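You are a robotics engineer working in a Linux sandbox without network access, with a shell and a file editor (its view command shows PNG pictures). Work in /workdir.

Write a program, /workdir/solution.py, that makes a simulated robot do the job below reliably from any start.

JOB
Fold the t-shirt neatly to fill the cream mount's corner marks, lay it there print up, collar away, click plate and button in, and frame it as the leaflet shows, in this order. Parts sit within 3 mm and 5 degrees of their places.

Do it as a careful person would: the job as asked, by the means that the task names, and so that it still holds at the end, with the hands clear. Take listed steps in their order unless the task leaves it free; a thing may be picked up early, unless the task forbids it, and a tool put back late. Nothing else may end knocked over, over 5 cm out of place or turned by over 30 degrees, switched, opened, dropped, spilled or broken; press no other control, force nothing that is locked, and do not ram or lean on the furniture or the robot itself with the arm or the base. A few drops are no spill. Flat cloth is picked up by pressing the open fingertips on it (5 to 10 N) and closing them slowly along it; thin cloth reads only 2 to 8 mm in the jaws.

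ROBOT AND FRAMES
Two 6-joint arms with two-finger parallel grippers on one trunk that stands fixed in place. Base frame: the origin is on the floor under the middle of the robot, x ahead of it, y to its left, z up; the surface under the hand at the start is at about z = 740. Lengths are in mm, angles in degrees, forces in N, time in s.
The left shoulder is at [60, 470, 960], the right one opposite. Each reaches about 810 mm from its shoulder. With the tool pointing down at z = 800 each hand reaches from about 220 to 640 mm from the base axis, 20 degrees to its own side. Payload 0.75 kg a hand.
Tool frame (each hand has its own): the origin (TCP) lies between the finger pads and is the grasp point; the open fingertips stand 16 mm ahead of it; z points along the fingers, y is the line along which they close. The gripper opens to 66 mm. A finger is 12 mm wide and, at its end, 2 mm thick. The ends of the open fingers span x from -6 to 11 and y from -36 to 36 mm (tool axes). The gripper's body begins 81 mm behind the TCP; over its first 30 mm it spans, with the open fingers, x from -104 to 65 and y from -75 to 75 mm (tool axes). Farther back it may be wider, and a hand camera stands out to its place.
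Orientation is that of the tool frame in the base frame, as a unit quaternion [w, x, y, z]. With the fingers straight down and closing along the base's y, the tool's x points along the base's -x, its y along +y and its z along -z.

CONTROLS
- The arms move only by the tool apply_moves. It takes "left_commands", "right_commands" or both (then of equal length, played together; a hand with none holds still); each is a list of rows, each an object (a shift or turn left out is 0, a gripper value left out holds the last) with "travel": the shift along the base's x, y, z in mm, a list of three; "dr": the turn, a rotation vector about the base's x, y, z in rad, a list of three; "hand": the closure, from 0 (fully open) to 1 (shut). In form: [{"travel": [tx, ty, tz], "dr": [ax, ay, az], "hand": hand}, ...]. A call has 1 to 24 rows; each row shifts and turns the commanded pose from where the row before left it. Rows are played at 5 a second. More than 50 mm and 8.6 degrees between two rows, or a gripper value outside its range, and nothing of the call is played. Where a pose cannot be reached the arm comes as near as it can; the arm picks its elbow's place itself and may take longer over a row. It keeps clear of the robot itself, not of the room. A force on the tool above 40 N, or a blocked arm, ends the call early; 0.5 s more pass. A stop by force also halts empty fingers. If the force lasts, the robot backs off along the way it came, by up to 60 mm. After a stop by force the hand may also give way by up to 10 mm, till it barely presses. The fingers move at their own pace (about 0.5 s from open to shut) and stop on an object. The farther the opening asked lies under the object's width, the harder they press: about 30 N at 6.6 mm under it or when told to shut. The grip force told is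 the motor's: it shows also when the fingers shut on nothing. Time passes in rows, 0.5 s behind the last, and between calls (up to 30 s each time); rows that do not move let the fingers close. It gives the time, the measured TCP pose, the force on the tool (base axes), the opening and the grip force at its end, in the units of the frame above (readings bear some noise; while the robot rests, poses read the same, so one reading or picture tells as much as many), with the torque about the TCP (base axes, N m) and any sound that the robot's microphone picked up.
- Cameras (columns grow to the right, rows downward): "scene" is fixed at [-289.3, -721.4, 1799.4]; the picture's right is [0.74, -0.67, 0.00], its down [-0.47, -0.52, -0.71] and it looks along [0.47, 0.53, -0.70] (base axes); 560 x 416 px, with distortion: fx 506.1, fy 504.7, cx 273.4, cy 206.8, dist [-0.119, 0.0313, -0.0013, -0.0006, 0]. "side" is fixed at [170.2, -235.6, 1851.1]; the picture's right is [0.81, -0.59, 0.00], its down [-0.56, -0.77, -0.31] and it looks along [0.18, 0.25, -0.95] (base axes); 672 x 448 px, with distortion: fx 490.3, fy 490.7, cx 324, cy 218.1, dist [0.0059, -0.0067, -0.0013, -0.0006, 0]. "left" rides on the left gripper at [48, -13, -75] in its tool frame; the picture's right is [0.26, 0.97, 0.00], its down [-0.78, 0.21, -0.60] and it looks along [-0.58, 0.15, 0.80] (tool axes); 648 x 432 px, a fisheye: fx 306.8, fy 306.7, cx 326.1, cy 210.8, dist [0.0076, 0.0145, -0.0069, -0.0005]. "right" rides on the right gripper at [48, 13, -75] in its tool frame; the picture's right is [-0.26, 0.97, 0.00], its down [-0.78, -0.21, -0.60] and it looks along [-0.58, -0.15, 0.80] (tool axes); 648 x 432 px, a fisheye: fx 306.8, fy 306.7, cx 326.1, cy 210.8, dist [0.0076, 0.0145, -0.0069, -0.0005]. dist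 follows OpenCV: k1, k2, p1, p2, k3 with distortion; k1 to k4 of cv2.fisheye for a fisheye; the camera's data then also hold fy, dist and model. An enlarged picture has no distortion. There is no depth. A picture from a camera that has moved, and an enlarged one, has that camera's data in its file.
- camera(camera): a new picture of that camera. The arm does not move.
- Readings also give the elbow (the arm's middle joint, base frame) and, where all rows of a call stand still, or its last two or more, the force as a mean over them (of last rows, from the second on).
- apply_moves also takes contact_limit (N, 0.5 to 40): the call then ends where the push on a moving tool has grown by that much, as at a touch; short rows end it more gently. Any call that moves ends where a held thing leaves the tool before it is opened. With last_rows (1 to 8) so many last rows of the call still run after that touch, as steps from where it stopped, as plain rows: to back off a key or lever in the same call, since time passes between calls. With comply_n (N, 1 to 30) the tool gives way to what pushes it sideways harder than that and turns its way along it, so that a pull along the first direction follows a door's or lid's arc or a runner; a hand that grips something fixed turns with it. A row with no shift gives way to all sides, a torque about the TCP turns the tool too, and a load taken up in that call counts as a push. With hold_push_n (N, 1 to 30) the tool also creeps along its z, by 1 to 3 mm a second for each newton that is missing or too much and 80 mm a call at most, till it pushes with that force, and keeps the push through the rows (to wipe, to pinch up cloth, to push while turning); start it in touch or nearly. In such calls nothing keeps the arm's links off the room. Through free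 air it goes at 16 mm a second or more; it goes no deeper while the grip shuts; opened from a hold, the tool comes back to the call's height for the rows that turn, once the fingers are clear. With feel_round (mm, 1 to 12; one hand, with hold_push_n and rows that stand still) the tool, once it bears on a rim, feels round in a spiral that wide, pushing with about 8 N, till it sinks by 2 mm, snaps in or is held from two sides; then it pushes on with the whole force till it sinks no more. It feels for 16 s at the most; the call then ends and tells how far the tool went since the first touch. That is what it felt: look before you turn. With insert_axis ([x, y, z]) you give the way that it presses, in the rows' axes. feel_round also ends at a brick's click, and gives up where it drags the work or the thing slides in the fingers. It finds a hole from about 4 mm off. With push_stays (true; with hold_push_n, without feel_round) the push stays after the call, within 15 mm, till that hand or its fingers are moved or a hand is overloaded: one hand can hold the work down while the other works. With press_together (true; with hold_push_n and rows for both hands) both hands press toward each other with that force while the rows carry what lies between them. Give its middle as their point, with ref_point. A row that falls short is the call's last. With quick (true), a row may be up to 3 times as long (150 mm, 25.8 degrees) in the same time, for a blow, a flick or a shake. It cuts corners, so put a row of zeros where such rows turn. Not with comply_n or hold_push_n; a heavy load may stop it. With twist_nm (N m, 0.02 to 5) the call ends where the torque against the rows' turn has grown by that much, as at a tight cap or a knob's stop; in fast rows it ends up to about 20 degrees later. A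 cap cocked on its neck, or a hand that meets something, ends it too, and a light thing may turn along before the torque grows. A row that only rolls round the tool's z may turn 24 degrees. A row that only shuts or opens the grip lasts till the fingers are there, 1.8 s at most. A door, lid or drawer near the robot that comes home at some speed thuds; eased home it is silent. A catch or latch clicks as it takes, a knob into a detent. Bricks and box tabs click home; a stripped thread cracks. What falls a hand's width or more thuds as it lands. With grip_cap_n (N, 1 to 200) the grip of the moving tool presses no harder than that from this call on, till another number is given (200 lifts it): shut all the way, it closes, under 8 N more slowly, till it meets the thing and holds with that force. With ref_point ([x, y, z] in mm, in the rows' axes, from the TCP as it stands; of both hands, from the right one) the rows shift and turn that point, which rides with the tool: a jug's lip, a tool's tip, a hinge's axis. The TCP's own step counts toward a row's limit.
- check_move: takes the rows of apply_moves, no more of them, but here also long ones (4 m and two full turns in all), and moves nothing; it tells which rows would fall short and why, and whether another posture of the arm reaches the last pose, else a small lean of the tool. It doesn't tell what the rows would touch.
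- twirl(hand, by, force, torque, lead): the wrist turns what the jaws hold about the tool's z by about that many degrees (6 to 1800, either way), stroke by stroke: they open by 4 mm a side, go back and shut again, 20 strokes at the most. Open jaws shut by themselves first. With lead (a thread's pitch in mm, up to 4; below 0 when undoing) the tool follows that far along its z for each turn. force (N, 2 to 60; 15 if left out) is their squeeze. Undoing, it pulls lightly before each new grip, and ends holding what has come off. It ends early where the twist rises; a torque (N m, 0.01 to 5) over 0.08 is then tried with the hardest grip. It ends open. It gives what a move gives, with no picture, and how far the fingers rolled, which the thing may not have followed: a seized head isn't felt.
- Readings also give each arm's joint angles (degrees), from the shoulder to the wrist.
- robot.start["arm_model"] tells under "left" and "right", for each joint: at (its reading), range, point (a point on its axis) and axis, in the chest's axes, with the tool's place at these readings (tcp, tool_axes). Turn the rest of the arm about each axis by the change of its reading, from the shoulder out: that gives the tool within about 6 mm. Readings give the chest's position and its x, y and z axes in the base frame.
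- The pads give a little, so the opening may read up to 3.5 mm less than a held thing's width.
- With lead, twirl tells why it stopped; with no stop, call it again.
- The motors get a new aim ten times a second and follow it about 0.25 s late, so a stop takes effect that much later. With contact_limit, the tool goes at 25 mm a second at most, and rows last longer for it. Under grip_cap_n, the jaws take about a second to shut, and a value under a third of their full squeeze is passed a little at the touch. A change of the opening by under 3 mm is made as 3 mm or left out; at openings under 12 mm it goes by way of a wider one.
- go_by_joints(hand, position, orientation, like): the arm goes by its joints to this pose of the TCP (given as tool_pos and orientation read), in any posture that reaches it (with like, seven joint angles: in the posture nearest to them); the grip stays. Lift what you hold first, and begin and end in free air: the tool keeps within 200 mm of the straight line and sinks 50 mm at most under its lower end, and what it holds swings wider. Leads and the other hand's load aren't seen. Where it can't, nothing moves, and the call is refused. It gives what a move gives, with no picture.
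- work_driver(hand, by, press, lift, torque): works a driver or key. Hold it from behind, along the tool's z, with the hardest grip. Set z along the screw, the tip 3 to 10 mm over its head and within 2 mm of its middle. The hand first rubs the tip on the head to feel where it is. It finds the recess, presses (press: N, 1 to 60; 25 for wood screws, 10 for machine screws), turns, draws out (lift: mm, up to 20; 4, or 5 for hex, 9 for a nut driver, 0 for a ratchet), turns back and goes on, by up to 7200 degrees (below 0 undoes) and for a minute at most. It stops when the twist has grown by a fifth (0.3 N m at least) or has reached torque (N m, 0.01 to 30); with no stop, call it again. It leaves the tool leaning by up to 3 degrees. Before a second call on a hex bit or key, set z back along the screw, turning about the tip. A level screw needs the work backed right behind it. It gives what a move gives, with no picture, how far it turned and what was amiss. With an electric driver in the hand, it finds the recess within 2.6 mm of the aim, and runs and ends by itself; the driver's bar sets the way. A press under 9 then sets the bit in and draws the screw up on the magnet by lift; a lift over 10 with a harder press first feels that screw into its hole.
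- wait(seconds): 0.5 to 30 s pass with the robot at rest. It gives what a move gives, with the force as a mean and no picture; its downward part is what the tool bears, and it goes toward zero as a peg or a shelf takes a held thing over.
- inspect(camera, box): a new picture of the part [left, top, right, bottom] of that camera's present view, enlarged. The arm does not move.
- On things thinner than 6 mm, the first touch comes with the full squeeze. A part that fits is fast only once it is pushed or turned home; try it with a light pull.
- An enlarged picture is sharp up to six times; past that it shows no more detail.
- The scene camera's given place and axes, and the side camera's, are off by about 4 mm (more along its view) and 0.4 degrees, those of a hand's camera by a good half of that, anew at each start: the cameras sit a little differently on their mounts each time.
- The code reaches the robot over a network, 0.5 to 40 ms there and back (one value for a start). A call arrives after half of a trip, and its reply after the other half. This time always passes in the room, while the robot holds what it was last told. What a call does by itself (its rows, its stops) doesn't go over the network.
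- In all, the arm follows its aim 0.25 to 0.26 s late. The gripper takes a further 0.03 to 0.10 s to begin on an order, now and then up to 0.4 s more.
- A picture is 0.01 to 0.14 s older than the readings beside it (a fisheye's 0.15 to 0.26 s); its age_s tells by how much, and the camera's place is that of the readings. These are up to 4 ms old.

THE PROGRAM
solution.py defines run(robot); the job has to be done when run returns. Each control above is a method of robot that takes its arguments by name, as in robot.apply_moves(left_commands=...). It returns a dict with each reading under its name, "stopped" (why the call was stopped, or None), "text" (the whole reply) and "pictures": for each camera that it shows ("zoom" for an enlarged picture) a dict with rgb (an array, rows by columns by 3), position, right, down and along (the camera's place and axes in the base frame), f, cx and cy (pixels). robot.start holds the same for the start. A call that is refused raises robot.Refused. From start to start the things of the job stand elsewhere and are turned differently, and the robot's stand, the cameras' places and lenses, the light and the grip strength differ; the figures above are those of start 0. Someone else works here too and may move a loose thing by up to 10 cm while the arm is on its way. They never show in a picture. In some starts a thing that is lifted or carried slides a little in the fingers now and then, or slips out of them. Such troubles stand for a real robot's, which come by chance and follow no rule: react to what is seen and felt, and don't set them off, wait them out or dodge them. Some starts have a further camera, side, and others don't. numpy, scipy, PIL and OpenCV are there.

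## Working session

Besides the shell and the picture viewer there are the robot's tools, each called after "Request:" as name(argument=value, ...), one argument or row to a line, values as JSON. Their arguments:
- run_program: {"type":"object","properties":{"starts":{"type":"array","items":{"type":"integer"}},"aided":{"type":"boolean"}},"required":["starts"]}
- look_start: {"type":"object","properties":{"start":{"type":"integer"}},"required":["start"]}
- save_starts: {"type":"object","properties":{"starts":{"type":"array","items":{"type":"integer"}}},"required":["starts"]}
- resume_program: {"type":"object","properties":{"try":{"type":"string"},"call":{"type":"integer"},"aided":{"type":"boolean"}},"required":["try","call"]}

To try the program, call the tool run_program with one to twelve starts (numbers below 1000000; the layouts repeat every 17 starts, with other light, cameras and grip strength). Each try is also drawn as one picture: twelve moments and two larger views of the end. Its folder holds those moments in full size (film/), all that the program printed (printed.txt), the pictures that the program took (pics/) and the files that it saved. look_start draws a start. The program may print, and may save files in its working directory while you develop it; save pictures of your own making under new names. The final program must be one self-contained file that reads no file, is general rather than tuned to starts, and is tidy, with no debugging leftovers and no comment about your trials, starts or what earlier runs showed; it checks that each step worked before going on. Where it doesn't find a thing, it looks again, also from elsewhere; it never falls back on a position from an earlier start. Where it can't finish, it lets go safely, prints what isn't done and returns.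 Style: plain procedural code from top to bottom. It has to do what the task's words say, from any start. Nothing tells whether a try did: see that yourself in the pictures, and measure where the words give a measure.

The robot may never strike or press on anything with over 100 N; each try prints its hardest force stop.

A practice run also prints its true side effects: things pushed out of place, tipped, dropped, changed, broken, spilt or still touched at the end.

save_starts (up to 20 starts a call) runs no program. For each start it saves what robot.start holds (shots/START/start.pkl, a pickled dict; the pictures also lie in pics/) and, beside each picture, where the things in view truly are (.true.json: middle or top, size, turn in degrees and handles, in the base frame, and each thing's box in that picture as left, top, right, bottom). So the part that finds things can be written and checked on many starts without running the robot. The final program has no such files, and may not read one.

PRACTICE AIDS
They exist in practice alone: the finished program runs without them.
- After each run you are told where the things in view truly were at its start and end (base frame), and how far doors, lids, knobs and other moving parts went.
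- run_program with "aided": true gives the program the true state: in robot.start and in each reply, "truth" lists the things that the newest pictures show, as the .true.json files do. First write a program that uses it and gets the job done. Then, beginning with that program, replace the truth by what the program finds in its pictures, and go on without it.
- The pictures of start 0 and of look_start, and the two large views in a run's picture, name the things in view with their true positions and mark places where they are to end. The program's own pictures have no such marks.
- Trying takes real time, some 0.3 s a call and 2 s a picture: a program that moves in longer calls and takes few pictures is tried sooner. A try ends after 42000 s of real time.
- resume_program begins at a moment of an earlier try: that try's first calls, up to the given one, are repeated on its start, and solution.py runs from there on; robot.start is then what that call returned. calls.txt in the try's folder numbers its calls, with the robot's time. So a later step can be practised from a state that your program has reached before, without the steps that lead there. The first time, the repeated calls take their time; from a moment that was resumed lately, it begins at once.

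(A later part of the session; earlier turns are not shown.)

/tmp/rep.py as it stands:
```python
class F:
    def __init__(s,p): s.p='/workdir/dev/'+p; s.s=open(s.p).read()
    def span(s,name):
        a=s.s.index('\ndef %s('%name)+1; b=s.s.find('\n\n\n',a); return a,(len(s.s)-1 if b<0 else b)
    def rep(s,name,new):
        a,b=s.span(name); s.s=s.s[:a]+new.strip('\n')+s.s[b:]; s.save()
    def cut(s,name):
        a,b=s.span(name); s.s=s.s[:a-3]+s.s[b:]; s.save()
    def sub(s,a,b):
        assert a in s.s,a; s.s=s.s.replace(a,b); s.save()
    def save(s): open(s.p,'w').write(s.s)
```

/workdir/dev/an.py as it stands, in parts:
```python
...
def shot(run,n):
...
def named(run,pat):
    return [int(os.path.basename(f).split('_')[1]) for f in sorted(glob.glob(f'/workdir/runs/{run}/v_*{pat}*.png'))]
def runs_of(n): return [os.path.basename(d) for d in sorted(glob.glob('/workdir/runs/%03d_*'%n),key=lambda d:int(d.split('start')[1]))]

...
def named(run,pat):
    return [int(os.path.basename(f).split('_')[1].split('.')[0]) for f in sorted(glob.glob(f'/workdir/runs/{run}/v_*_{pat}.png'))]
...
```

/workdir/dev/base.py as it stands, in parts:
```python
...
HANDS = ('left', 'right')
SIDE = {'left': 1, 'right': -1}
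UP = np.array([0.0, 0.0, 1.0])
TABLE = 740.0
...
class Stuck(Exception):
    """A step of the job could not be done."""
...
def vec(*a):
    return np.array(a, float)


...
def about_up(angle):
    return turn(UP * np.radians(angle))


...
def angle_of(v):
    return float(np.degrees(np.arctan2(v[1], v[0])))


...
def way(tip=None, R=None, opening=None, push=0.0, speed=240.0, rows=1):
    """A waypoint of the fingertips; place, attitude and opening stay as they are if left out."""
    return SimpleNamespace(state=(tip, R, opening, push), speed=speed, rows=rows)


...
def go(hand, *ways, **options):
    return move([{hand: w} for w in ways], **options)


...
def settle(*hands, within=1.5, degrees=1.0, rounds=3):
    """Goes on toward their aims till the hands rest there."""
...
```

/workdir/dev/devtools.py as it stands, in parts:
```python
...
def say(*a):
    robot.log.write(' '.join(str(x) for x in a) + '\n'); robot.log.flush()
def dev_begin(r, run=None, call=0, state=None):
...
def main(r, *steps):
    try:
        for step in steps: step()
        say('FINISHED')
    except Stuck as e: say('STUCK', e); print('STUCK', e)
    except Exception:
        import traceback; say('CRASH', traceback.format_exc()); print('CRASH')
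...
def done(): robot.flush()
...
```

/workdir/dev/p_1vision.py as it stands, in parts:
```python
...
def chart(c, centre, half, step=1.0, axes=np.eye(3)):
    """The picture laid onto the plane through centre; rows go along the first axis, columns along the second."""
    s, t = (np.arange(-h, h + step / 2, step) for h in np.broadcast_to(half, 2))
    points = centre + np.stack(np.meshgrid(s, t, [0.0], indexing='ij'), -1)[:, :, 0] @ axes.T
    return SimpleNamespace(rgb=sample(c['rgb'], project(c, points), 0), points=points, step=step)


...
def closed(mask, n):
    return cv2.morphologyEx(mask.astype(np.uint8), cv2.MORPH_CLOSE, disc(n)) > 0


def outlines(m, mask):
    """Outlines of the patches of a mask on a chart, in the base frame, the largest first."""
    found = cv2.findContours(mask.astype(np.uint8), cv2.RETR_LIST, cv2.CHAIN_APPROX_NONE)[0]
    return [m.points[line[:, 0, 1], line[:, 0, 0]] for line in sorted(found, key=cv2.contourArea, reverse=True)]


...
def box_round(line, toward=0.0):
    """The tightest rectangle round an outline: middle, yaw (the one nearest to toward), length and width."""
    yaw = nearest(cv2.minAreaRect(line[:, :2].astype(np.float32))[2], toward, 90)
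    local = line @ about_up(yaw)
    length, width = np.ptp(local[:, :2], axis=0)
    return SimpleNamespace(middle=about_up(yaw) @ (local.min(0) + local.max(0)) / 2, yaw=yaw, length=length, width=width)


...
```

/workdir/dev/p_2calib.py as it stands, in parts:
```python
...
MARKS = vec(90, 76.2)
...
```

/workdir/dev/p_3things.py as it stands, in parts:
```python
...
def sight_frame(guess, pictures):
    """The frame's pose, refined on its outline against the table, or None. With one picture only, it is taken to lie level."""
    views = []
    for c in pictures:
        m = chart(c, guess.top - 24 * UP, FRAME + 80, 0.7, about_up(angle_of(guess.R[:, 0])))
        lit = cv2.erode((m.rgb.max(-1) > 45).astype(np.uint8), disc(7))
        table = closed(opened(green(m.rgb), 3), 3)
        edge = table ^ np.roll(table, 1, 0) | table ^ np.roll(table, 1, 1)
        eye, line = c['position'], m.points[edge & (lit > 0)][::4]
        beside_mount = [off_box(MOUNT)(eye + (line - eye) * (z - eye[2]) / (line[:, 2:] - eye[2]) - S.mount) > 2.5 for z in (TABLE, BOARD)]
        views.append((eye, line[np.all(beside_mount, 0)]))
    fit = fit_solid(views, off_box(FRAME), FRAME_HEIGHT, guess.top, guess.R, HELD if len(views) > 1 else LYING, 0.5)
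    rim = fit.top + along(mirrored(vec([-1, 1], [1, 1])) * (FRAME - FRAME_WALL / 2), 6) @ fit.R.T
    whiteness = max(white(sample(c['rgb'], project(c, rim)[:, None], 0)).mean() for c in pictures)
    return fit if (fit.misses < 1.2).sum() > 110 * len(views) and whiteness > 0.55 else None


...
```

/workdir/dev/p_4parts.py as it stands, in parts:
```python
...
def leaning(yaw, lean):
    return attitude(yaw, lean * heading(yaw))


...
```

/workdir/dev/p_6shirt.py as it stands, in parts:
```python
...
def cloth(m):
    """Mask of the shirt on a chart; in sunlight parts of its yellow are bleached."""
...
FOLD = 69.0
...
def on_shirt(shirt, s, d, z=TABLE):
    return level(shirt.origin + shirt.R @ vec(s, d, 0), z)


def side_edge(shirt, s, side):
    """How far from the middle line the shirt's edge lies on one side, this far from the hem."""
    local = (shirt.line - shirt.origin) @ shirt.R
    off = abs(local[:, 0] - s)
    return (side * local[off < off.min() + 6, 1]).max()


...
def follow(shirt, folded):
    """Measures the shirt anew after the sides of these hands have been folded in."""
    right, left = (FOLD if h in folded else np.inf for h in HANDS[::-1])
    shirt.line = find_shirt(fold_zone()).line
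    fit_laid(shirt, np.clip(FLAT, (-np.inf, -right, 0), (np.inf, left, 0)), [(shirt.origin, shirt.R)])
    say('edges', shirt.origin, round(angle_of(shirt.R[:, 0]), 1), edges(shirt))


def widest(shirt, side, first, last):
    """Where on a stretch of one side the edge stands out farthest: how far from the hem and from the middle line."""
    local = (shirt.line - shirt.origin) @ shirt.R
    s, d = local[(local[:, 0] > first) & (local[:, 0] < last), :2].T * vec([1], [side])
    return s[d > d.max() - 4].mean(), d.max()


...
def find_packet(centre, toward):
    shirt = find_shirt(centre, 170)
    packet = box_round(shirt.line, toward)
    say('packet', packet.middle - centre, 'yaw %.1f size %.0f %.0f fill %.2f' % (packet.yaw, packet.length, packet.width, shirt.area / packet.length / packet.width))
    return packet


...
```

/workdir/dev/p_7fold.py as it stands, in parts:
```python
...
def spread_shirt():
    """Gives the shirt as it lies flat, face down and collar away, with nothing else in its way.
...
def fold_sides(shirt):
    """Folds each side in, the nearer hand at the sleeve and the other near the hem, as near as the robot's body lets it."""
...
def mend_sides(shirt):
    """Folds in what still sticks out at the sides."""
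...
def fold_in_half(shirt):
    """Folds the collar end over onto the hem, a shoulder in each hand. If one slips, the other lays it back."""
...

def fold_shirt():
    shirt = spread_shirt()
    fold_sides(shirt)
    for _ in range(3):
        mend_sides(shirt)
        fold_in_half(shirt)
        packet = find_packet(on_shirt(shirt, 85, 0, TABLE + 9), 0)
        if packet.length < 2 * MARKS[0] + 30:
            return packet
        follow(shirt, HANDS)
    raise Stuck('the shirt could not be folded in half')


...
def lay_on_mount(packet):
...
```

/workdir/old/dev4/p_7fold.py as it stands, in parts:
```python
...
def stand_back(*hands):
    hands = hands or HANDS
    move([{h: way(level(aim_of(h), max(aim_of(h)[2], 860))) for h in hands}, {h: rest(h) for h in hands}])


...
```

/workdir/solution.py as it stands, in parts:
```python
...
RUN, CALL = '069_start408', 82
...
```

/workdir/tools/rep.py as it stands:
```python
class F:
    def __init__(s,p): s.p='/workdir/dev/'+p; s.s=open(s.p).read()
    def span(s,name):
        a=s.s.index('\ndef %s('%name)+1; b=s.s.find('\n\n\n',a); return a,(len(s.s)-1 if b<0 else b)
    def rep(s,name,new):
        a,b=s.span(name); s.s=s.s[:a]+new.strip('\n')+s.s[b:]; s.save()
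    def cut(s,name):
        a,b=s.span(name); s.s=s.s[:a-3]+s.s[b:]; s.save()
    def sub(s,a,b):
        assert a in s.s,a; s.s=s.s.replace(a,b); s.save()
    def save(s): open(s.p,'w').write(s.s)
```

View /tmp/m.png

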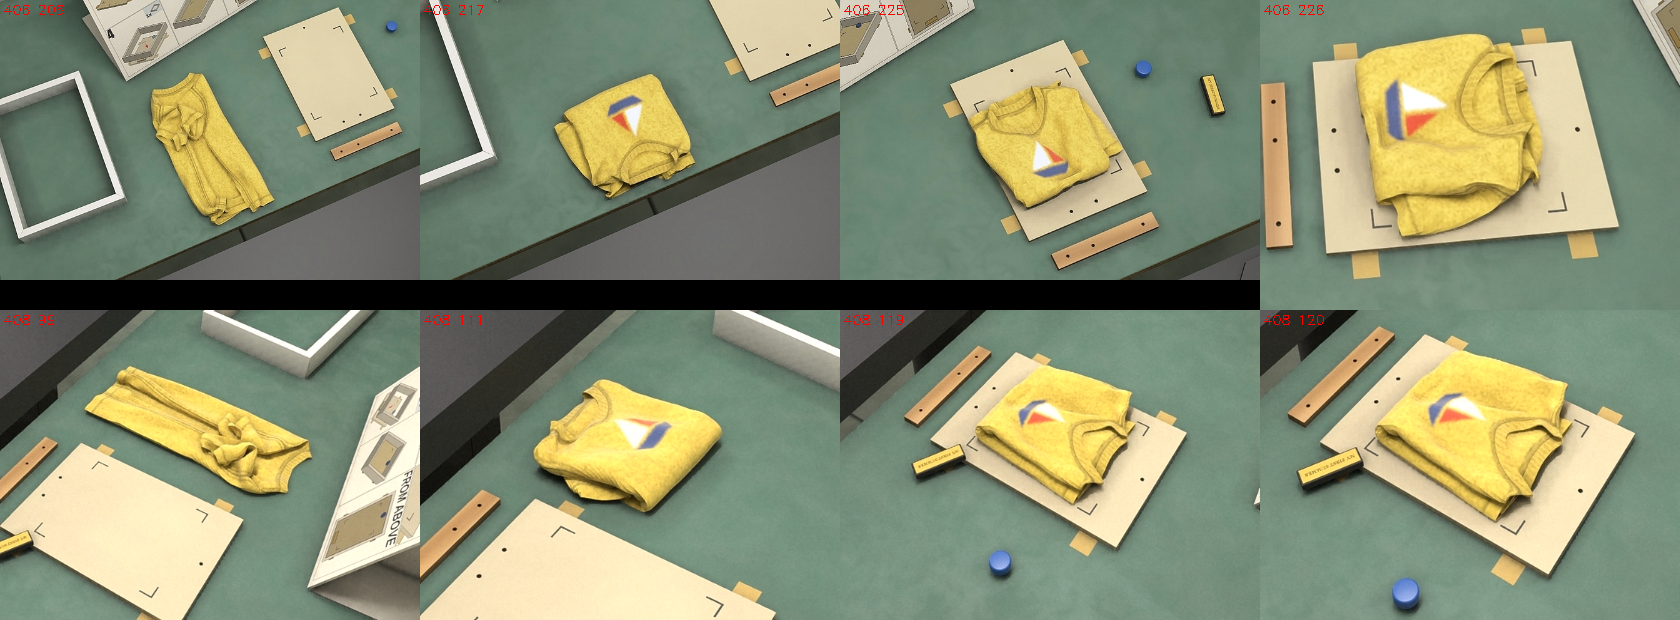

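```bash
cd /workdir; cat > /tmp/a.py <<'EOF'
exec(open('/workdir/dev/an.py').read())
import re
for run in runs_of(69)+runs_of(60)+runs_of(71):
    ns=named(run,'findpacket')
    if not ns: continue
    log=open('/workdir/runs/%s/log.txt'%run).read()
    log=log[:log.index('\npacket')]
    m=re.findall(r'\nedges \[([^\]]*)\] (\S+)',log)[-1]
    sh=SimpleNamespace(origin=vec(*map(float,m[0].split())),R=about_up(float(m[1])))
    c=shot(run,ns[0]); ch=chart(c,on_shirt(sh,85,0,TABLE+9),170)
    sh.line=outlines(ch,closed(cloth(ch),5))[0]
    b=box_round(sh.line,0)
    prof=[[round(side_edge(sh,s,side)) for s in (10,40,70,100,130,155)] for side in (1,-1)]
    print(run,c['_name'],c['position'].round(),'w %.0f'%b.width,[np.round(widest(sh,side,10,170)).tolist() for side in (1,-1)],prof)
EOF
python3 /tmp/a.py
```

```text
069_start403 side [ 644.    7. 1843.] w 157 [[102.0, 86.0], [24.0, 77.0]] [[78, 83, 83, 84, 86, 78], [77, 73, 67, 62, 57, 51]]
069_start404 side [ 173.  -96. 1814.] w 167 [[88.0, 93.0], [37.0, 77.0]] [[82, 91, 92, 93, 89, 89], [77, 76, 72, 67, 65, 62]]
069_start405 scene [  164. -1483.  1834.] w 155 [[113.0, 93.0], [18.0, 85.0]] [[68, 73, 83, 91, 93, 10], [85, 78, 73, 64, 60, 38]]
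069_start406 side [ -30.  160. 2170.] w 185 [[112.0, 101.0], [92.0, 84.0]] [[75, 87, 96, 100, 100, 94], [71, 82, 83, 83, 84, 81]]
069_start407 side [ 712.  -51. 1840.] w 153 [[42.0, 76.0], [78.0, 77.0]] [[73, 76, 73, 70, 67, 63], [72, 77, 77, 76, 75, 61]]
069_start408 scene [ 690. -704. 1426.] w 194 [[114.0, 84.0], [79.0, 110.0]] [[73, 71, 78, 83, 83, 70], [94, 99, 109, 106, 92, 89]]
069_start409 side [ 116.   -8. 2157.] w 144 [[56.0, 65.0], [73.0, 80.0]] [[65, 63, 63, 62, 59, 58], [75, 79, 79, 78, 75, 72]]
069_start411 scene [ 535. -606. 1555.] w 165 [[84.0, 79.0], [138.0, 90.0]] [[79, 73, 73, 74, 76, 72], [76, 85, 83, 81, 89, 84]]
069_start412 side [ 687.  -99. 1973.] w 144 [[25.0, 70.0], [84.0, 75.0]] [[70, 67, 64, 64, 64, 63], [70, 75, 74, 73, 72, 70]]
069_start413 side [ 124.   59. 1845.] w 144 [[79.0, 67.0], [50.0, 77.0]] [[65, 67, 67, 66, 64, 63], [74, 77, 75, 72, 70, 66]]
060_start374 side [ 188.  -19. 1894.] w 161 [[82.0, 71.0], [46.0, 90.0]] [[69, 67, 69, 69, 68, 65], [77, 90, 88, 85, 81, 79]]
060_start375 scene [ 569. -645. 1533.] w 185 [[115.0, 97.0], [40.0, 97.0]] [[86, 83, 91, 95, 97, 76], [84, 97, 86, 77, 68, 68]]
060_start376 side [ -97.  -68. 2164.] w 152 [[53.0, 82.0], [73.0, 70.0]] [[72, 82, 80, 78, 74, 74], [68, 69, 68, 66, 70, 66]]
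060_start377 side [ 191.  110. 1857.] w 155 [[36.0, 77.0], [93.0, 80.0]] [[77, 74, 72, 70, 66, 58], [69, 79, 79, 79, 80, 79]]
060_start378 scene [ 833.  328. 1619.] w 153 [[102.0, 77.0], [84.0, 77.0]] [[72, 73, 77, 77, 75, 75], [74, 75, 73, 74, 75, 73]]
060_start379 side [ -35.  -53. 2160.] w 155 [[129.0, 79.0], [51.0, 82.0]] [[70, 70, 73, 75, 79, 76], [70, 82, 79, 73, 68, 63]]
060_start380 side [-158. -124. 2143.] w 156 [[43.0, 75.0], [87.0, 83.0]] [[70, 75, 71, 69, 64, 64], [72, 83, 82, 82, 83, 78]]
060_start381 scene [ 760.  611. 1562.] w 158 [[25.0, 76.0], [102.0, 92.0]] [[76, 74, 65, 64, 63, 62], [79, 80, 87, 91, 88, 62]]
060_start382 side [ 192. -117. 1857.] w 155 [[62.0, 71.0], [57.0, 83.0]] [[68, 71, 71, 69, 65, 65], [70, 81, 83, 78, 77, 76]]
060_start384 scene [ 119. -487. 1617.] w 149 [[76.0, 72.0], [53.0, 76.0]] [[72, 69, 69, 71, 69, 67], [71, 75, 73, 72, 70, 70]]
060_start385 side [ 314.  168. 1847.] w 156 [[33.0, 71.0], [83.0, 90.0]] [[71, 68, 66, 65, 60, 59], [80, 88, 89, 90, 88, 80]]
071_start408 scene [ 690. -704. 1426.] w 158 [[93.0, 73.0], [86.0, 85.0]] [[71, 69, 72, 73, 72, 57], [79, 83, 80, 82, 84, 76]]
```

```bash
cd /workdir; ls -la --time-style=full-iso runs/071_start408 | head -20; cat > /tmp/e.py <<'EOF'
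exec(open('/workdir/tools/rep.py').read())
f=F('p_6shirt.py')
f.sub("""    packet = box_round(shirt.line, toward)
""","""    packet = box_round(shirt.line, toward)
    packet.line = shirt.line
""")
f=F('p_7fold.py')
f.rep('fold_shirt','''
def tuck_in(shirt, packet):
    """Pushes a sleeve that has slipped out at a side of the packet back between its layers. Gives the packet as it then lies."""
    for _ in range(3):
        if packet.width < 2 * MARKS[1] + 18:
            break
        shirt.line = packet.line
        (s, d), hand = max(((widest(shirt, SIDE[h], 10, 170), h) for h in HANDS), key=lambda each: each[0][1])
        start, end = (on_shirt(shirt, s, SIDE[hand] * each, TABLE + 1) for each in (d + 14, FOLD - 4))
        say('TUCK', hand, round(s), round(d))
        go(hand, way(start + 70 * UP, leaning(angle_of(end - start), 25), 36), way(start + 14 * UP))
        settle(hand, within=2.5)
        go(hand, way(start, speed=60), way(end + 2 * UP, speed=40), way(), way(start + 10 * UP, speed=80))
        stand_back(hand)
        packet = find_packet(on_shirt(shirt, 85, 0, TABLE + 9), 0)
    return packet


def fold_shirt():
    shirt = spread_shirt()
    fold_sides(shirt)
    for _ in range(3):
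        mend_sides(shirt)
        fold_in_half(shirt)
        packet = find_packet(on_shirt(shirt, 85, 0, TABLE + 9), 0)
        if packet.length < 2 * MARKS[0] + 30:
            return tuck_in(shirt, packet)
        follow(shirt, HANDS)
    raise Stuck('the shirt could not be folded in half')
''')
EOF
python3 /tmp/e.py; cat > dev/tuck.txt <<'EOF'
def run(r):
    dev_begin(r, RUN, CALL)
    def f():
        shirt = SimpleNamespace(origin=vec(*ORIGIN), R=about_up(YAW))
        packet = tuck_in(shirt, find_packet(on_shirt(shirt, 85, 0, TABLE + 9), 0))
        lay_on_mount(packet)
    main(r, f); done()
EOF
(echo "RUN, CALL, ORIGIN, YAW = '069_start408', 111, (237.7, -14.9, 745), -1.8"; cat dev/tuck.txt) | tools/b; grep -E '^#(109|110|111|112) ' runs/069_start408/log.txt | cut -c1-200; ls runs/069_start408/state | grep -E '^11[01]'
```

```text
total 4560
drwxr-xr-x   6 agent agent    4096 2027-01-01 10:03:23.321736088 +0000 .
drwxr-xr-x 282 agent agent   12288 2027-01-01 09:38:45.925802436 +0000 ..
-rw-r--r--   1 agent agent    2541 1970-01-01 00:00:00.000000000 +0000 calls.txt
drwxr-xr-x   2 agent agent    4096 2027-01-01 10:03:23.289736089 +0000 film
-rw-r--r--   1 agent agent 1370021 1970-01-01 00:00:00.000000000 +0000 film.png
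-rw-r--r--   1 agent agent    7276 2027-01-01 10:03:00.421737116 +0000 log.txt
drwxr-xr-x   2 agent agent    4096 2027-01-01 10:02:46.848069863 +0000 pics
-rw-r--r--   1 agent agent       0 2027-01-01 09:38:46.321802418 +0000 printed.txt
drwxr-xr-x   2 agent agent    4096 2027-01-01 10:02:46.873737725 +0000 shots
-rw-r--r--   1 agent agent   98050 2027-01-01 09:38:45.936778484 +0000 solution.py
drwxr-xr-x   2 agent agent    4096 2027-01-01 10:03:00.425737116 +0000 state
-rw-r--r--   1 agent agent  371919 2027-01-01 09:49:36.393773224 +0000 v_083_findlaid2.png
-rw-r--r--   1 agent agent  375135 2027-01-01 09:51:42.861767545 +0000 v_090_crease.png
-rw-r--r--   1 agent agent  371273 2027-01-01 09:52:29.353765457 +0000 v_093_follow2.png
-rw-r--r--   1 agent agent  331117 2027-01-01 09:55:31.493757277 +0000 v_101_crease.png
-rw-r--r--   1 agent agent  367270 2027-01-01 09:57:37.381751624 +0000 v_104_follow2.png
-rw-r--r--   1 agent agent  354898 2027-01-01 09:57:38.965751553 +0000 v_105_sides.png
-rw-r--r--   1 agent agent  323325 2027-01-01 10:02:25.869738668 +0000 v_118_findpacket2.png
-rw-r--r--   1 agent agent  317831 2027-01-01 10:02:26.749738629 +0000 v_119_half.png
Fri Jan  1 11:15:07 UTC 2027
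#109 apply_moves {'left_commands': 4, 'right_commands': 4} real 36.2/1461 t=183.2 | l [256, 65, 784] e[-1.6, 1.1, -4.4] F[4, -6, -6] g25.6 | r [252, -102, 785] e[-0.5, -1.5, -3.6] F[3, 7, -6] g26.2
#110 apply_moves {'left_commands': 19, 'right_commands': 19} real 10.4/1471 t=187.7 | l [169, 639, 1041] e[-1.2, -1.0, 0.9] F[-2, -4, -5] g25.6 | r [169, -639, 1043] e[-0.6, 0.7, 3.5] F[-3, 4, -7] g26
#111 inspect {'camera': 'scene', 'box': [202, 160, 387, 288]} real 1.0/1472
#112 apply_moves {'right_commands': 18} real 12.3/1485 t=192.0 | r [393, -28, 763] e[-2.0, 0.5, -0.6] F[1, 3, 3] g35.1
110.pkl
111.pkl
```

```bash
cd /workdir; mkdir -p old/dev12; cp dev/*.py dev/*.txt old/dev12/; tools/b < dev/full_noside.txt
```

```text
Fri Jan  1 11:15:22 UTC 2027
```

Request:
run_program(
  starts=[500,501,502,503,504,505,506,507,508,509,510,511],
)

```text
start 500: the program ran to its end; ended at 405 s after 289 calls; force stops 0; side effects: none; picture: runs/072_start500/film.png
truly, at the start (base frame, mm): yellow baby t-shirt middle [507.0, -26.0, 763.0], its own corners (two of the hem, then the upper outer ends) [[551.0, -85.0, 775.0], [403.0, -55.0, 742.0], [513.0, 71.0, 741.0], [574.0, -72.0, 767.0]], the middle of its top edge [562.0, -84.0, 742.0], 25% lying open; open box frame middle [484.0, 311.0, 764.0], turned -67.0 degrees; keepsake plate middle [329.0, -140.0, 748.0], turned -120.0 degrees; keepsake button middle [292.0, -430.0, 748.0], turned 155.0 degrees; peg holder middle [283.0, -302.0, 744.0], turned -90.0 degrees
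truly, at the end (base frame, mm): yellow baby t-shirt middle [457.0, -297.0, 763.0], its own corners (two of the hem, then the upper outer ends) [[544.0, -294.0, 763.0], [532.0, -309.0, 761.0], [452.0, -345.0, 765.0], [452.0, -270.0, 767.0]], the middle of its top edge [538.0, -295.0, 764.0], 25% lying open; open box frame middle [461.0, -297.0, 764.0], turned -90.0 degrees; keepsake plate middle [341.0, -297.0, 750.0], turned -90.0 degrees; keepsake button middle [579.0, -297.0, 751.0], turned -135.0 degrees
Done.

start 501: the program ran to its end; ended at 514 s after 285 calls; force stops 0; side effects: none; picture: runs/072_start501/film.png
truly, at the start (base frame, mm): yellow baby t-shirt middle [471.0, -216.0, 763.0], its own corners (two of the hem, then the upper outer ends) [[535.0, -253.0, 774.0], [386.0, -289.0, 745.0], [438.0, -122.0, 741.0], [553.0, -231.0, 767.0]], the middle of its top edge [545.0, -250.0, 742.0], 26% lying open; open box frame middle [428.0, 134.0, 764.0], turned 101.0 degrees; keepsake plate middle [401.0, -323.0, 748.0], turned 39.0 degrees; keepsake button middle [318.0, -117.0, 748.0], turned 48.0 degrees; peg holder middle [283.0, -503.0, 744.0], turned -90.0 degrees
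truly, at the end (base frame, mm): yellow baby t-shirt middle [341.0, -68.0, 754.0], its own corners (two of the hem, then the upper outer ends) [[465.0, -166.0, 746.0], [459.0, -106.0, 754.0], [335.0, 5.0, 745.0], [303.0, -166.0, 751.0]], the middle of its top edge [267.0, 14.0, 776.0], 42% lying open; open box frame middle [425.0, 229.0, 764.0], turned 91.0 degrees; keepsake plate middle [421.0, -755.0, 748.0], turned -39.0 degrees; keepsake button middle [501.0, -678.0, 749.0], turned -33.0 degrees
Not done: fold the shirt, lay it on the mount, click the plate in, click the button in, set the frame (the shirt could not be spread out).

start 502: the program ran to its end; ended at 448 s after 312 calls; force stops 0; side effects: none; picture: runs/072_start502/film.png
truly, at the start (base frame, mm): yellow baby t-shirt middle [558.0, 34.0, 763.0], its own corners (two of the hem, then the upper outer ends) [[622.0, -3.0, 775.0], [474.0, -34.0, 742.0], [525.0, 126.0, 741.0], [638.0, 18.0, 767.0]], the middle of its top edge [632.0, 3.0, 742.0], 25% lying open; open box frame middle [482.0, 337.0, 764.0], turned 70.0 degrees; keepsake plate middle [387.0, -53.0, 748.0], turned -170.0 degrees; keepsake button middle [286.0, -380.0, 748.0], turned -54.0 degrees; peg holder middle [333.0, -253.0, 744.0], turned -90.0 degrees
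truly, at the end (base frame, mm): yellow baby t-shirt middle [503.0, -245.0, 762.0], its own corners (two of the hem, then the upper outer ends) [[588.0, -228.0, 759.0], [579.0, -275.0, 758.0], [497.0, -247.0, 755.0], [508.0, -198.0, 758.0]], the middle of its top edge [584.0, -240.0, 765.0], 26% lying open; open box frame middle [511.0, -248.0, 764.0], turned 90.0 degrees; keepsake plate middle [391.0, -248.0, 750.0], turned -90.0 degrees; keepsake button middle [629.0, -248.0, 751.0], turned 8.0 degrees
Done.

start 503: the program ran to its end; ended at 424 s after 306 calls; force stops 0; side effects: none; picture: runs/072_start503/film.png
truly, at the start (base frame, mm): yellow baby t-shirt middle [513.0, 73.0, 763.0], its own corners (two of the hem, then the upper outer ends) [[569.0, 24.0, 775.0], [417.0, 23.0, 742.0], [499.0, 169.0, 741.0], [588.0, 41.0, 767.0]], the middle of its top edge [579.0, 28.0, 742.0], 25% lying open; open box frame middle [546.0, 341.0, 764.0], turned -75.0 degrees; keepsake plate middle [371.0, -115.0, 748.0], turned 132.0 degrees; keepsake button middle [515.0, -98.0, 748.0], turned 111.0 degrees; peg holder middle [333.0, -252.0, 744.0], turned -90.0 degrees
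truly, at the end (base frame, mm): yellow baby t-shirt middle [504.0, -246.0, 762.0], its own corners (two of the hem, then the upper outer ends) [[582.0, -217.0, 776.0], [588.0, -245.0, 763.0], [520.0, -273.0, 758.0], [514.0, -209.0, 758.0]], the middle of its top edge [576.0, -233.0, 769.0], 25% lying open; open box frame middle [510.0, -247.0, 764.0], turned -90.0 degrees; keepsake plate middle [391.0, -247.0, 750.0], turned -90.0 degrees; keepsake button middle [629.0, -247.0, 751.0], turned 94.0 degrees
Done.

start 504: the program ran to its end; ended at 470 s after 330 calls; force stops 0; side effects: none; picture: runs/072_start504/film.png
truly, at the start (base frame, mm): yellow baby t-shirt middle [513.0, 73.0, 763.0], its own corners (two of the hem, then the upper outer ends) [[569.0, 24.0, 775.0], [417.0, 23.0, 742.0], [499.0, 169.0, 741.0], [588.0, 41.0, 767.0]], the middle of its top edge [579.0, 28.0, 742.0], 25% lying open; open box frame middle [545.0, 365.0, 764.0], turned 120.0 degrees; keepsake plate middle [546.0, -116.0, 748.0], turned 103.0 degrees; keepsake button middle [344.0, -137.0, 748.0], turned 35.0 degrees; peg holder middle [333.0, -252.0, 744.0], turned -90.0 degrees
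truly, at the end (base frame, mm): yellow baby t-shirt middle [503.0, -249.0, 762.0], its own corners (two of the hem, then the upper outer ends) [[589.0, -234.0, 759.0], [582.0, -269.0, 759.0], [505.0, -269.0, 762.0], [504.0, -198.0, 758.0]], the middle of its top edge [577.0, -246.0, 757.0], 25% lying open; open box frame middle [511.0, -248.0, 764.0], turned 90.0 degrees; keepsake plate middle [391.0, -247.0, 750.0], turned -90.0 degrees; keepsake button middle [629.0, -247.0, 751.0], turned 9.0 degrees
Done.

start 505: the program ran to its end; ended at 492 s after 343 calls; force stops 0; side effects: none; picture: runs/072_start505/film.png
truly, at the start (base frame, mm): yellow baby t-shirt middle [463.0, 123.0, 763.0], its own corners (two of the hem, then the upper outer ends) [[519.0, 74.0, 775.0], [367.0, 72.0, 742.0], [449.0, 218.0, 741.0], [538.0, 91.0, 767.0]], the middle of its top edge [529.0, 78.0, 742.0], 25% lying open; open box frame middle [491.0, 405.0, 764.0], turned 97.0 degrees; keepsake plate middle [543.0, -59.0, 748.0], turned 2.0 degrees; keepsake button middle [302.0, -327.0, 748.0], turned -3.0 degrees; peg holder middle [283.0, -203.0, 744.0], turned -90.0 degrees; leaflet middle [755.0, -4.0, 873.0], turned -103.0 degrees
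truly, at the end (base frame, mm): yellow baby t-shirt middle [451.0, -193.0, 762.0], its own corners (two of the hem, then the upper outer ends) [[530.0, -168.0, 756.0], [525.0, -213.0, 764.0], [457.0, -204.0, 762.0], [448.0, -133.0, 758.0]], the middle of its top edge [536.0, -203.0, 769.0], 26% lying open; open box frame middle [459.0, -199.0, 764.0], turned 90.0 degrees; keepsake plate middle [341.0, -198.0, 750.0], turned -90.0 degrees; keepsake button middle [579.0, -198.0, 751.0], turned 37.0 degrees
Done.

start 506: the program ran to its end; ended at 446 s after 319 calls; force stops 0; side effects: none; picture: runs/072_start506/film.png
truly, at the start (base frame, mm): yellow baby t-shirt middle [463.0, 23.0, 763.0], its own corners (two of the hem, then the upper outer ends) [[519.0, -26.0, 775.0], [367.0, -28.0, 742.0], [449.0, 118.0, 741.0], [538.0, -9.0, 767.0]], the middle of its top edge [529.0, -22.0, 742.0], 25% lying open; open box frame middle [461.0, 260.0, 764.0], turned -87.0 degrees; keepsake plate middle [362.0, -185.0, 748.0], turned -11.0 degrees; keepsake button middle [306.0, -74.0, 748.0], turned -168.0 degrees; peg holder middle [283.0, -303.0, 744.0], turned -90.0 degrees
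truly, at the end (base frame, mm): yellow baby t-shirt middle [451.0, -294.0, 763.0], its own corners (two of the hem, then the upper outer ends) [[540.0, -285.0, 767.0], [539.0, -303.0, 762.0], [450.0, -334.0, 758.0], [454.0, -268.0, 758.0]], the middle of its top edge [524.0, -296.0, 770.0], 25% lying open; open box frame middle [461.0, -296.0, 764.0], turned -90.0 degrees; keepsake plate middle [341.0, -298.0, 750.0], turned -91.0 degrees; keepsake button middle [579.0, -298.0, 751.0], turned 153.0 degrees
Done.

start 507: the program ran to its end; ended at 477 s after 258 calls; force stops 0; side effects: none; picture: runs/072_start507/film.png
truly, at the start (base frame, mm): yellow baby t-shirt middle [555.0, -116.0, 763.0], its own corners (two of the hem, then the upper outer ends) [[609.0, -166.0, 775.0], [458.0, -164.0, 742.0], [543.0, -19.0, 741.0], [629.0, -149.0, 767.0]], the middle of its top edge [620.0, -163.0, 742.0], 25% lying open; open box frame middle [553.0, 200.0, 764.0], turned -2.0 degrees; keepsake plate middle [393.0, -148.0, 748.0], turned 61.0 degrees; keepsake button middle [359.0, -270.0, 748.0], turned 39.0 degrees; peg holder middle [383.0, -403.0, 744.0], turned -90.0 degrees
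truly, at the end (base frame, mm): yellow baby t-shirt middle [459.0, -4.0, 755.0], its own corners (two of the hem, then the upper outer ends) [[390.0, 9.0, 741.0], [357.0, 120.0, 755.0], [494.0, -21.0, 761.0], [557.0, -128.0, 741.0]], the middle of its top edge [490.0, 19.0, 742.0], 36% lying open; open box frame middle [526.0, 318.0, 764.0], turned -90.0 degrees; keepsake plate middle [522.0, -653.0, 748.0], turned -22.0 degrees; keepsake button middle [603.0, -579.0, 749.0], turned -2.0 degrees; peg holder middle [383.0, -403.0, 744.0], turned -90.0 degrees
Not done: fold the shirt, lay it on the mount, click the plate in, click the button in, set the frame (the shirt could not be spread out).

start 508: the program ran to its end; ended at 448 s after 318 calls; force stops 0; side effects: none; picture: runs/072_start508/film.png
truly, at the start (base frame, mm): yellow baby t-shirt middle [501.0, -27.0, 763.0], its own corners (two of the hem, then the upper outer ends) [[560.0, -72.0, 775.0], [409.0, -84.0, 742.0], [480.0, 68.0, 741.0], [579.0, -53.0, 767.0]], the middle of its top edge [571.0, -68.0, 742.0], 25% lying open; open box frame middle [515.0, 319.0, 764.0], turned -91.0 degrees; keepsake plate middle [286.0, -33.0, 748.0], turned -102.0 degrees; keepsake button middle [300.0, -129.0, 748.0], turned 156.0 degrees; peg holder middle [283.0, -303.0, 744.0], turned -90.0 degrees
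truly, at the end (base frame, mm): yellow baby t-shirt middle [453.0, -291.0, 765.0], its own corners (two of the hem, then the upper outer ends) [[538.0, -266.0, 753.0], [528.0, -303.0, 757.0], [455.0, -336.0, 758.0], [453.0, -257.0, 759.0]], the middle of its top edge [532.0, -290.0, 762.0], 24% lying open; open box frame middle [460.0, -296.0, 764.0], turned -90.0 degrees; keepsake plate middle [341.0, -298.0, 750.0], turned -90.0 degrees; keepsake button middle [579.0, -298.0, 751.0], turned 115.0 degrees
Done.

start 509: the program ran to its end; ended at 417 s after 305 calls; force stops 0; side effects: none; picture: runs/072_start509/film.png
truly, at the start (base frame, mm): yellow baby t-shirt middle [513.0, 73.0, 763.0], its own corners (two of the hem, then the upper outer ends) [[569.0, 24.0, 775.0], [417.0, 23.0, 742.0], [499.0, 169.0, 741.0], [588.0, 41.0, 767.0]], the middle of its top edge [579.0, 28.0, 742.0], 25% lying open; open box frame middle [556.0, 330.0, 764.0], turned 105.0 degrees; keepsake plate middle [515.0, -100.0, 748.0], turned 8.0 degrees; keepsake button middle [336.0, -375.0, 748.0], turned 160.0 degrees; peg holder middle [333.0, -252.0, 744.0], turned -90.0 degrees
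truly, at the end (base frame, mm): yellow baby t-shirt middle [502.0, -243.0, 762.0], its own corners (two of the hem, then the upper outer ends) [[578.0, -228.0, 759.0], [579.0, -249.0, 759.0], [516.0, -285.0, 763.0], [507.0, -207.0, 758.0]], the middle of its top edge [586.0, -247.0, 759.0], 26% lying open; open box frame middle [511.0, -247.0, 764.0], turned 90.0 degrees; keepsake plate middle [391.0, -247.0, 750.0], turned -90.0 degrees; keepsake button middle [629.0, -247.0, 751.0], turned -62.0 degrees
Done.

start 510: the program ran to its end; ended at 644 s after 475 calls; force stops 2, the hardest at 40 N; side effects: none; picture: runs/072_start510/film.png
truly, at the start (base frame, mm): yellow baby t-shirt middle [451.0, 34.0, 763.0], its own corners (two of the hem, then the upper outer ends) [[493.0, -27.0, 775.0], [345.0, 9.0, 742.0], [461.0, 131.0, 741.0], [516.0, -15.0, 767.0]], the middle of its top edge [504.0, -27.0, 742.0], 25% lying open; open box frame middle [417.0, 362.0, 764.0], turned -8.0 degrees; keepsake plate middle [308.0, -364.0, 749.0], turned -121.0 degrees; keepsake button middle [310.0, -100.0, 748.0], turned 101.0 degrees; peg holder middle [233.0, -252.0, 744.0], turned -90.0 degrees; leaflet middle [734.0, 12.0, 873.0], turned -86.0 degrees
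truly, at the end (base frame, mm): yellow baby t-shirt middle [400.0, -252.0, 762.0], its own corners (two of the hem, then the upper outer ends) [[474.0, -174.0, 758.0], [483.0, -269.0, 758.0], [399.0, -301.0, 762.0], [407.0, -250.0, 754.0]], the middle of its top edge [471.0, -236.0, 758.0], 26% lying open; open box frame middle [411.0, -246.0, 764.0], turned -90.0 degrees; keepsake plate middle [291.0, -247.0, 750.0], turned -90.0 degrees; keepsake button middle [529.0, -247.0, 751.0], turned 71.0 degrees
Done.

start 511: the program ran to its end; ended at 437 s after 312 calls; force stops 0; side effects: none; picture: runs/072_start511/film.png
truly, at the start (base frame, mm): yellow baby t-shirt middle [513.0, 73.0, 763.0], its own corners (two of the hem, then the upper outer ends) [[569.0, 24.0, 775.0], [417.0, 22.0, 742.0], [499.0, 168.0, 741.0], [588.0, 41.0, 767.0]], the middle of its top edge [579.0, 28.0, 742.0], 25% lying open; open box frame middle [546.0, 376.0, 764.0], turned -80.0 degrees; keepsake plate middle [593.0, -114.0, 748.0], turned -100.0 degrees; keepsake button middle [363.0, -365.0, 748.0], turned 170.0 degrees; peg holder middle [333.0, -253.0, 744.0], turned -90.0 degrees
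truly, at the end (base frame, mm): yellow baby t-shirt middle [501.0, -246.0, 762.0], its own corners (two of the hem, then the upper outer ends) [[583.0, -240.0, 763.0], [578.0, -257.0, 758.0], [495.0, -267.0, 757.0], [510.0, -211.0, 758.0]], the middle of its top edge [580.0, -249.0, 768.0], 25% lying open; open box frame middle [510.0, -246.0, 764.0], turned -90.0 degrees; keepsake plate middle [391.0, -248.0, 750.0], turned -90.0 degrees; keepsake button middle [629.0, -248.0, 751.0], turned 168.0 degrees
Done.
```

```bash
cd /workdir; tools/g 72 '^(flat|ALONE|scoop|TUCK|MEND|SLIP|crease|packet|half|MISSED|RAKE)' | cut -c1-170; tools/pk 72
```

```text
== 072_start500
scoop 0 [1.5 0.2 6.4] 2.1
flat [260.7 6. 745. ] -0.6 89308 [ 1.6 6.5 13.1] [[126, 126, 128, 146, 125], [126, 130, 132, 172, 128]]
crease left -5.1 
crease right 6.7 
half -1 344 -1
packet [-8.5 -7. 0. ] yaw 7.1 size 168 149 fill 0.9
packet [4.2 0.1 0. ] yaw -1.3 size 167 151 fill 0.8
packet [4.4 0.6 0. ] yaw -2.0 size 168 151 fill 0.8
Done.
== 072_start501
scoop 0 [ 1.1 -1.1 1.8] 0.0
scoop 1 [ 2.1 -1. -0.2] 0.0
scoop 2 [0.5 0.3 0.9] 1.9
flat [253.5 -65.1 745. ] -0.7 77383 [ 4.5 44.5 80.7] [[-9, 123, 124, 178, 124], [124, 131, 134, 164, 112]]
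flat [ 228.5 -109.4 745. ] 20.7 62387 [ 12.9 86.1 132.4] [[-71, 36, 126, 144, 119], [98, 130, 175, 179, 82]]
ALONE left 3.8 24.0
flat [244.2 -42.6 745. ] -26.3 25598 [ 62.8 162.7 168.5] [[150, 120, 50, -9, -24], [31, 74, 72, 67, 49]]
flat [223.6 -74.2 745. ] 2.9 53560 [34.6 74. 98.7] [[9, 91, 115, 89, 73], [138, 132, 157, 33, 33]]
ALONE left 1.6 24.3
flat [290.5 -10.8 745. ] -38.6 24840 [ 70.9 153.4 171.2] [[64, 64, 39, -15, -15], [-47, 88, 99, 60, 60]]
flat [ 241.6 -140.5 745. ] 17.9 52237 [29.9 83.5 92.9] [[17, 92, 143, 34, 33], [111, 129, 143, 79, 75]]
ALONE left 2.2 23.7
flat [164.4 -14.2 745. ] -16.7 25179 [ 68.9 149.3 171.5] [[-59, -59, 64, 32, 24], [86, 86, 126, 73, 109]]
Not done: fold the shirt, lay it on the mount, click the plate in, click the button in, set the frame (the shirt could not be spread out).
== 072_start502
scoop 0 [1.6 2.1 9.3] 2.8
flat [262.5 0.8 745. ] 1.6 92282 [ 1.8 8.9 22.2] [[126, 127, 129, 162, 131], [130, 131, 134, 177, 114]]
crease left 6.5 
crease right -4.3 
half -6 341 0
packet [-17.9 -12.7 0. ] yaw 4.3 size 163 166 fill 0.8
packet [ 2.5 -11.5 0. ] yaw 0.0 size 171 151 fill 0.9
packet [ 1. -8. 0.] yaw 0.0 size 170 154 fill 0.8
packet [ 0. -3. 0.] yaw 0.0 size 170 154 fill 0.8
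packet [ 0. -3. 0.] yaw 0.0 size 170 154 fill 0.8
Done.
== 072_start503
scoop 0 [-1. 2.9 9. ] 2.1
flat [272.9 -0.7 745. ] 2.2 85910 [ 3.2 7.6 13.2] [[124, 121, 120, 151, 127], [129, 131, 132, 163, 109]]
crease left 3.8 
crease right -0.9 
half -1 343 -7
packet [-11.5 -15.5 0. ] yaw 0.0 size 163 147 fill 0.9
packet [10.8 15.2 0. ] yaw 6.2 size 174 155 fill 0.8
packet [0.9 1. 0. ] yaw 2.6 size 172 155 fill 0.8
packet [0.9 1. 0. ] yaw 2.6 size 172 155 fill 0.8
Done.
== 072_start504
scoop 0 [0.3 0.5 6.5] 2.5
flat [272.1 -11.8 745. ] 3.1 86266 [ 4. 9.2 15.6] [[121, 125, 128, 166, 140], [130, 132, 127, 152, 107]]
crease left 3.3 
crease right -4.1 
half -3 342 -8
packet [-13.9 -0.4 0. ] yaw 2.7 size 167 164 fill 0.8
packet [-2. 11.5 0. ] yaw 0.0 size 170 167 fill 0.8
packet [-2.5 10.6 0. ] yaw -2.0 size 170 163 fill 0.8
packet [-1.5 0. 0. ] yaw 0.0 size 169 160 fill 0.8
packet [-1.5 0. 0. ] yaw 0.0 size 169 160 fill 0.8
Done.
== 072_start505
scoop 0 [ 0.2 -0.8 -1. ] 2.7
flat [214.1 -34.7 745. ] 26.6 54360 [ 35.8 68. 106.7] [[-42, 95, 136, 87, 33], [123, 123, 121, 85, 42]]
ALONE left 3.0 23.6
flat [282.6 71.7 745. ] -22.3 38761 [ 26.5 149. 164.9] [[126, 78, 64, 19, -33], [-28, 79, 70, 88, 57]]
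flat [262.3 42.5 745. ] -1.6 84101 [ 3.3 10.7 17.1] [[115, 124, 129, 147, 125], [110, 126, 144, 144, 107]]
crease left 2.1 
crease right 1.2 
half 0 342 -10
packet [-7.6 -1.5 0. ] yaw 2.0 size 170 158 fill 0.8
packet [-0.8 15.1 0. ] yaw 5.7 size 174 155 fill 0.8
packet [-2.6 10.6 -0. ] yaw 2.1 size 172 159 fill 0.8
packet [-2.5 2.5 0. ] yaw 0.0 size 171 163 fill 0.8
packet [-2.5 2.5 0. ] yaw 0.0 size 171 163 fill 0.8
Done.
== 072_start506
scoop 0 [ 3.8 -1.3 0.4] 1.6
flat [265.7 2.2 745. ] 1.7 89236 [ 2. 6.7 17.7] [[124, 125, 128, 147, 128], [128, 128, 131, 170, 119]]
crease left -10.2 
crease right 5.5 
half -2 344 2
packet [-11.2 -3.1 0. ] yaw 1.1 size 168 135 fill 0.9
packet [ 6.1 12.2 -0. ] yaw 3.6 size 174 141 fill 0.9
packet [0. 4. 0.] yaw 0.0 size 174 140 fill 0.9
packet [0. 4. 0.] yaw 0.0 size 174 140 fill 0.9
Done.
== 072_start507
MISSED 0.0
scoop 0 [ 1.5 -0.5 -0.8] 0.0
scoop 1 [0.2 2.1 3.3] 1.4
ALONE left 2.2 0.0
flat [361.4 48.1 745. ] -20.5 37980 [ 29.8 158.5 189.1] [[95, 54, 15, 10, 5], [29, 117, 94, 69, 52]]
flat [313.7 -31.7 745. ] 3.2 60297 [18.7 59.1 69.5] [[133, 127, 145, 80, 29], [103, 102, 54, 86, 57]]
ALONE left 1.4 23.9
flat [308.2 12.9 745. ] -0.5 43786 [ 44.6 96.2 132.3] [[82, 128, 25, 29, 31], [22, 69, 125, 142, 114]]
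flat [294.5 -10.8 745. ] 14.1 65985 [12.2 69.6 90.4] [[-16, 125, 91, 61, 28], [116, 128, 146, 151, 100]]
ALONE left 2.1 24.4
flat [297.9 -21.7 745. ] 1.9 34844 [ 57.8 122.7 141.9] [[156, 160, 74, 31, -16], [-77, 70, 73, 116, 68]]
flat [292. -26.9 745. ] 12.9 68069 [12.7 53.3 73.9] [[-41, 128, 119, 82, 75], [99, 119, 134, 143, 109]]
ALONE left 3.2 24.5
flat [282.5 52.9 745. ] -24.5 32388 [ 67.7 104.5 127. ] [[116, 123, 74, 55, 42], [-104, 48, 56, 46, 61]]
Not done: fold the shirt, lay it on the mount, click the plate in, click the button in, set the frame (the shirt could not be spread out).
== 072_start508
scoop 0 [0.5 1. 4.1] 2.1
flat [253.9 15.3 745. ] -0.3 87868 [ 3.1 10.9 20.4] [[114, 122, 125, 145, 117], [118, 128, 131, 176, 132]]
crease left -0.3 
crease right 11.1 
half -1 341 -6
packet [-3.4 4.1 0. ] yaw 3.0 size 164 138 fill 0.9
packet [0.6 3.5 0. ] yaw 2.1 size 168 146 fill 0.8
packet [0.6 3.5 0. ] yaw 2.1 size 168 146 fill 0.8
Done.
== 072_start509
scoop 0 [0.1 3.8 8.6] 2.8
flat [264.8 -7.8 745. ] 5.1 84447 [ 3.9 9.7 21.2] [[119, 120, 125, 148, 131], [129, 129, 126, 166, 110]]
crease left -3.2 
crease right 2.2 
half -2 345 2
packet [-10.5 0.5 0. ] yaw 6.3 size 174 155 fill 0.8
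packet [-2.5 2.5 0. ] yaw 0.0 size 171 153 fill 0.8
MISSED 0.0
packet [-2. 2.5 0. ] yaw 0.0 size 172 153 fill 0.8
Done.
== 072_start510
scoop 0 [1.9 1.5 4.7] 0.0
scoop 1 [2. 2.4 1.8] 1.7
flat [261.6 0. 745. ] 3.6 87614 [ 2.7 7.5 18.8] [[125, 125, 125, 142, 127], [130, 131, 131, 178, 110]]
crease left -2.6 
crease right -1.6 
MEND right 37 110
MEND right 36 101
half -2 344 -9
packet [-10.4 -18.1 -0. ] yaw 0.8 size 169 179 fill 0.8
TUCK right 40 104
packet [ -9.9 -17.9 0. ] yaw 1.4 size 169 179 fill 0.8
TUCK right 40 104
packet [-11.9 -11.3 0. ] yaw -1.0 size 169 173 fill 0.8
TUCK right 53 93
packet [-11.9 -11.2 -0. ] yaw -1.0 size 169 173 fill 0.8
packet [-2.9 9.5 0. ] yaw 3.4 size 169 177 fill 0.8
packet [-3.5 1.6 0. ] yaw 1.8 size 169 179 fill 0.8
packet [-3.5 1.6 0. ] yaw 1.8 size 169 180 fill 0.8
Done.
== 072_start511
scoop 0 [-0.7 3.1 5.9] 3.4
scoop -0.8 [0.1 2.2 0.9] 4.0
scoop -1.6 [ 0.8 -3.4 -1.1] 2.2
flat [276.1 7.9 745. ] 0.6 89554 [ 1.3 5.7 17.9] [[126, 126, 125, 154, 122], [127, 129, 131, 174, 131]]
crease left -1.9 
crease right 0.1 
half -3 346 -4
packet [-9.7 -3.8 -0. ] yaw 2.8 size 171 147 fill 0.9
packet [-5.6 14.4 -0. ] yaw 6.7 size 170 152 fill 0.8
packet [-2.5 8.5 0. ] yaw 0.0 size 169 151 fill 0.9
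packet [-3.5 3. 0. ] yaw 0.0 size 169 150 fill 0.9
packet [-3.5 3.5 0. ] yaw 0.0 size 169 151 fill 0.9
Done.
```

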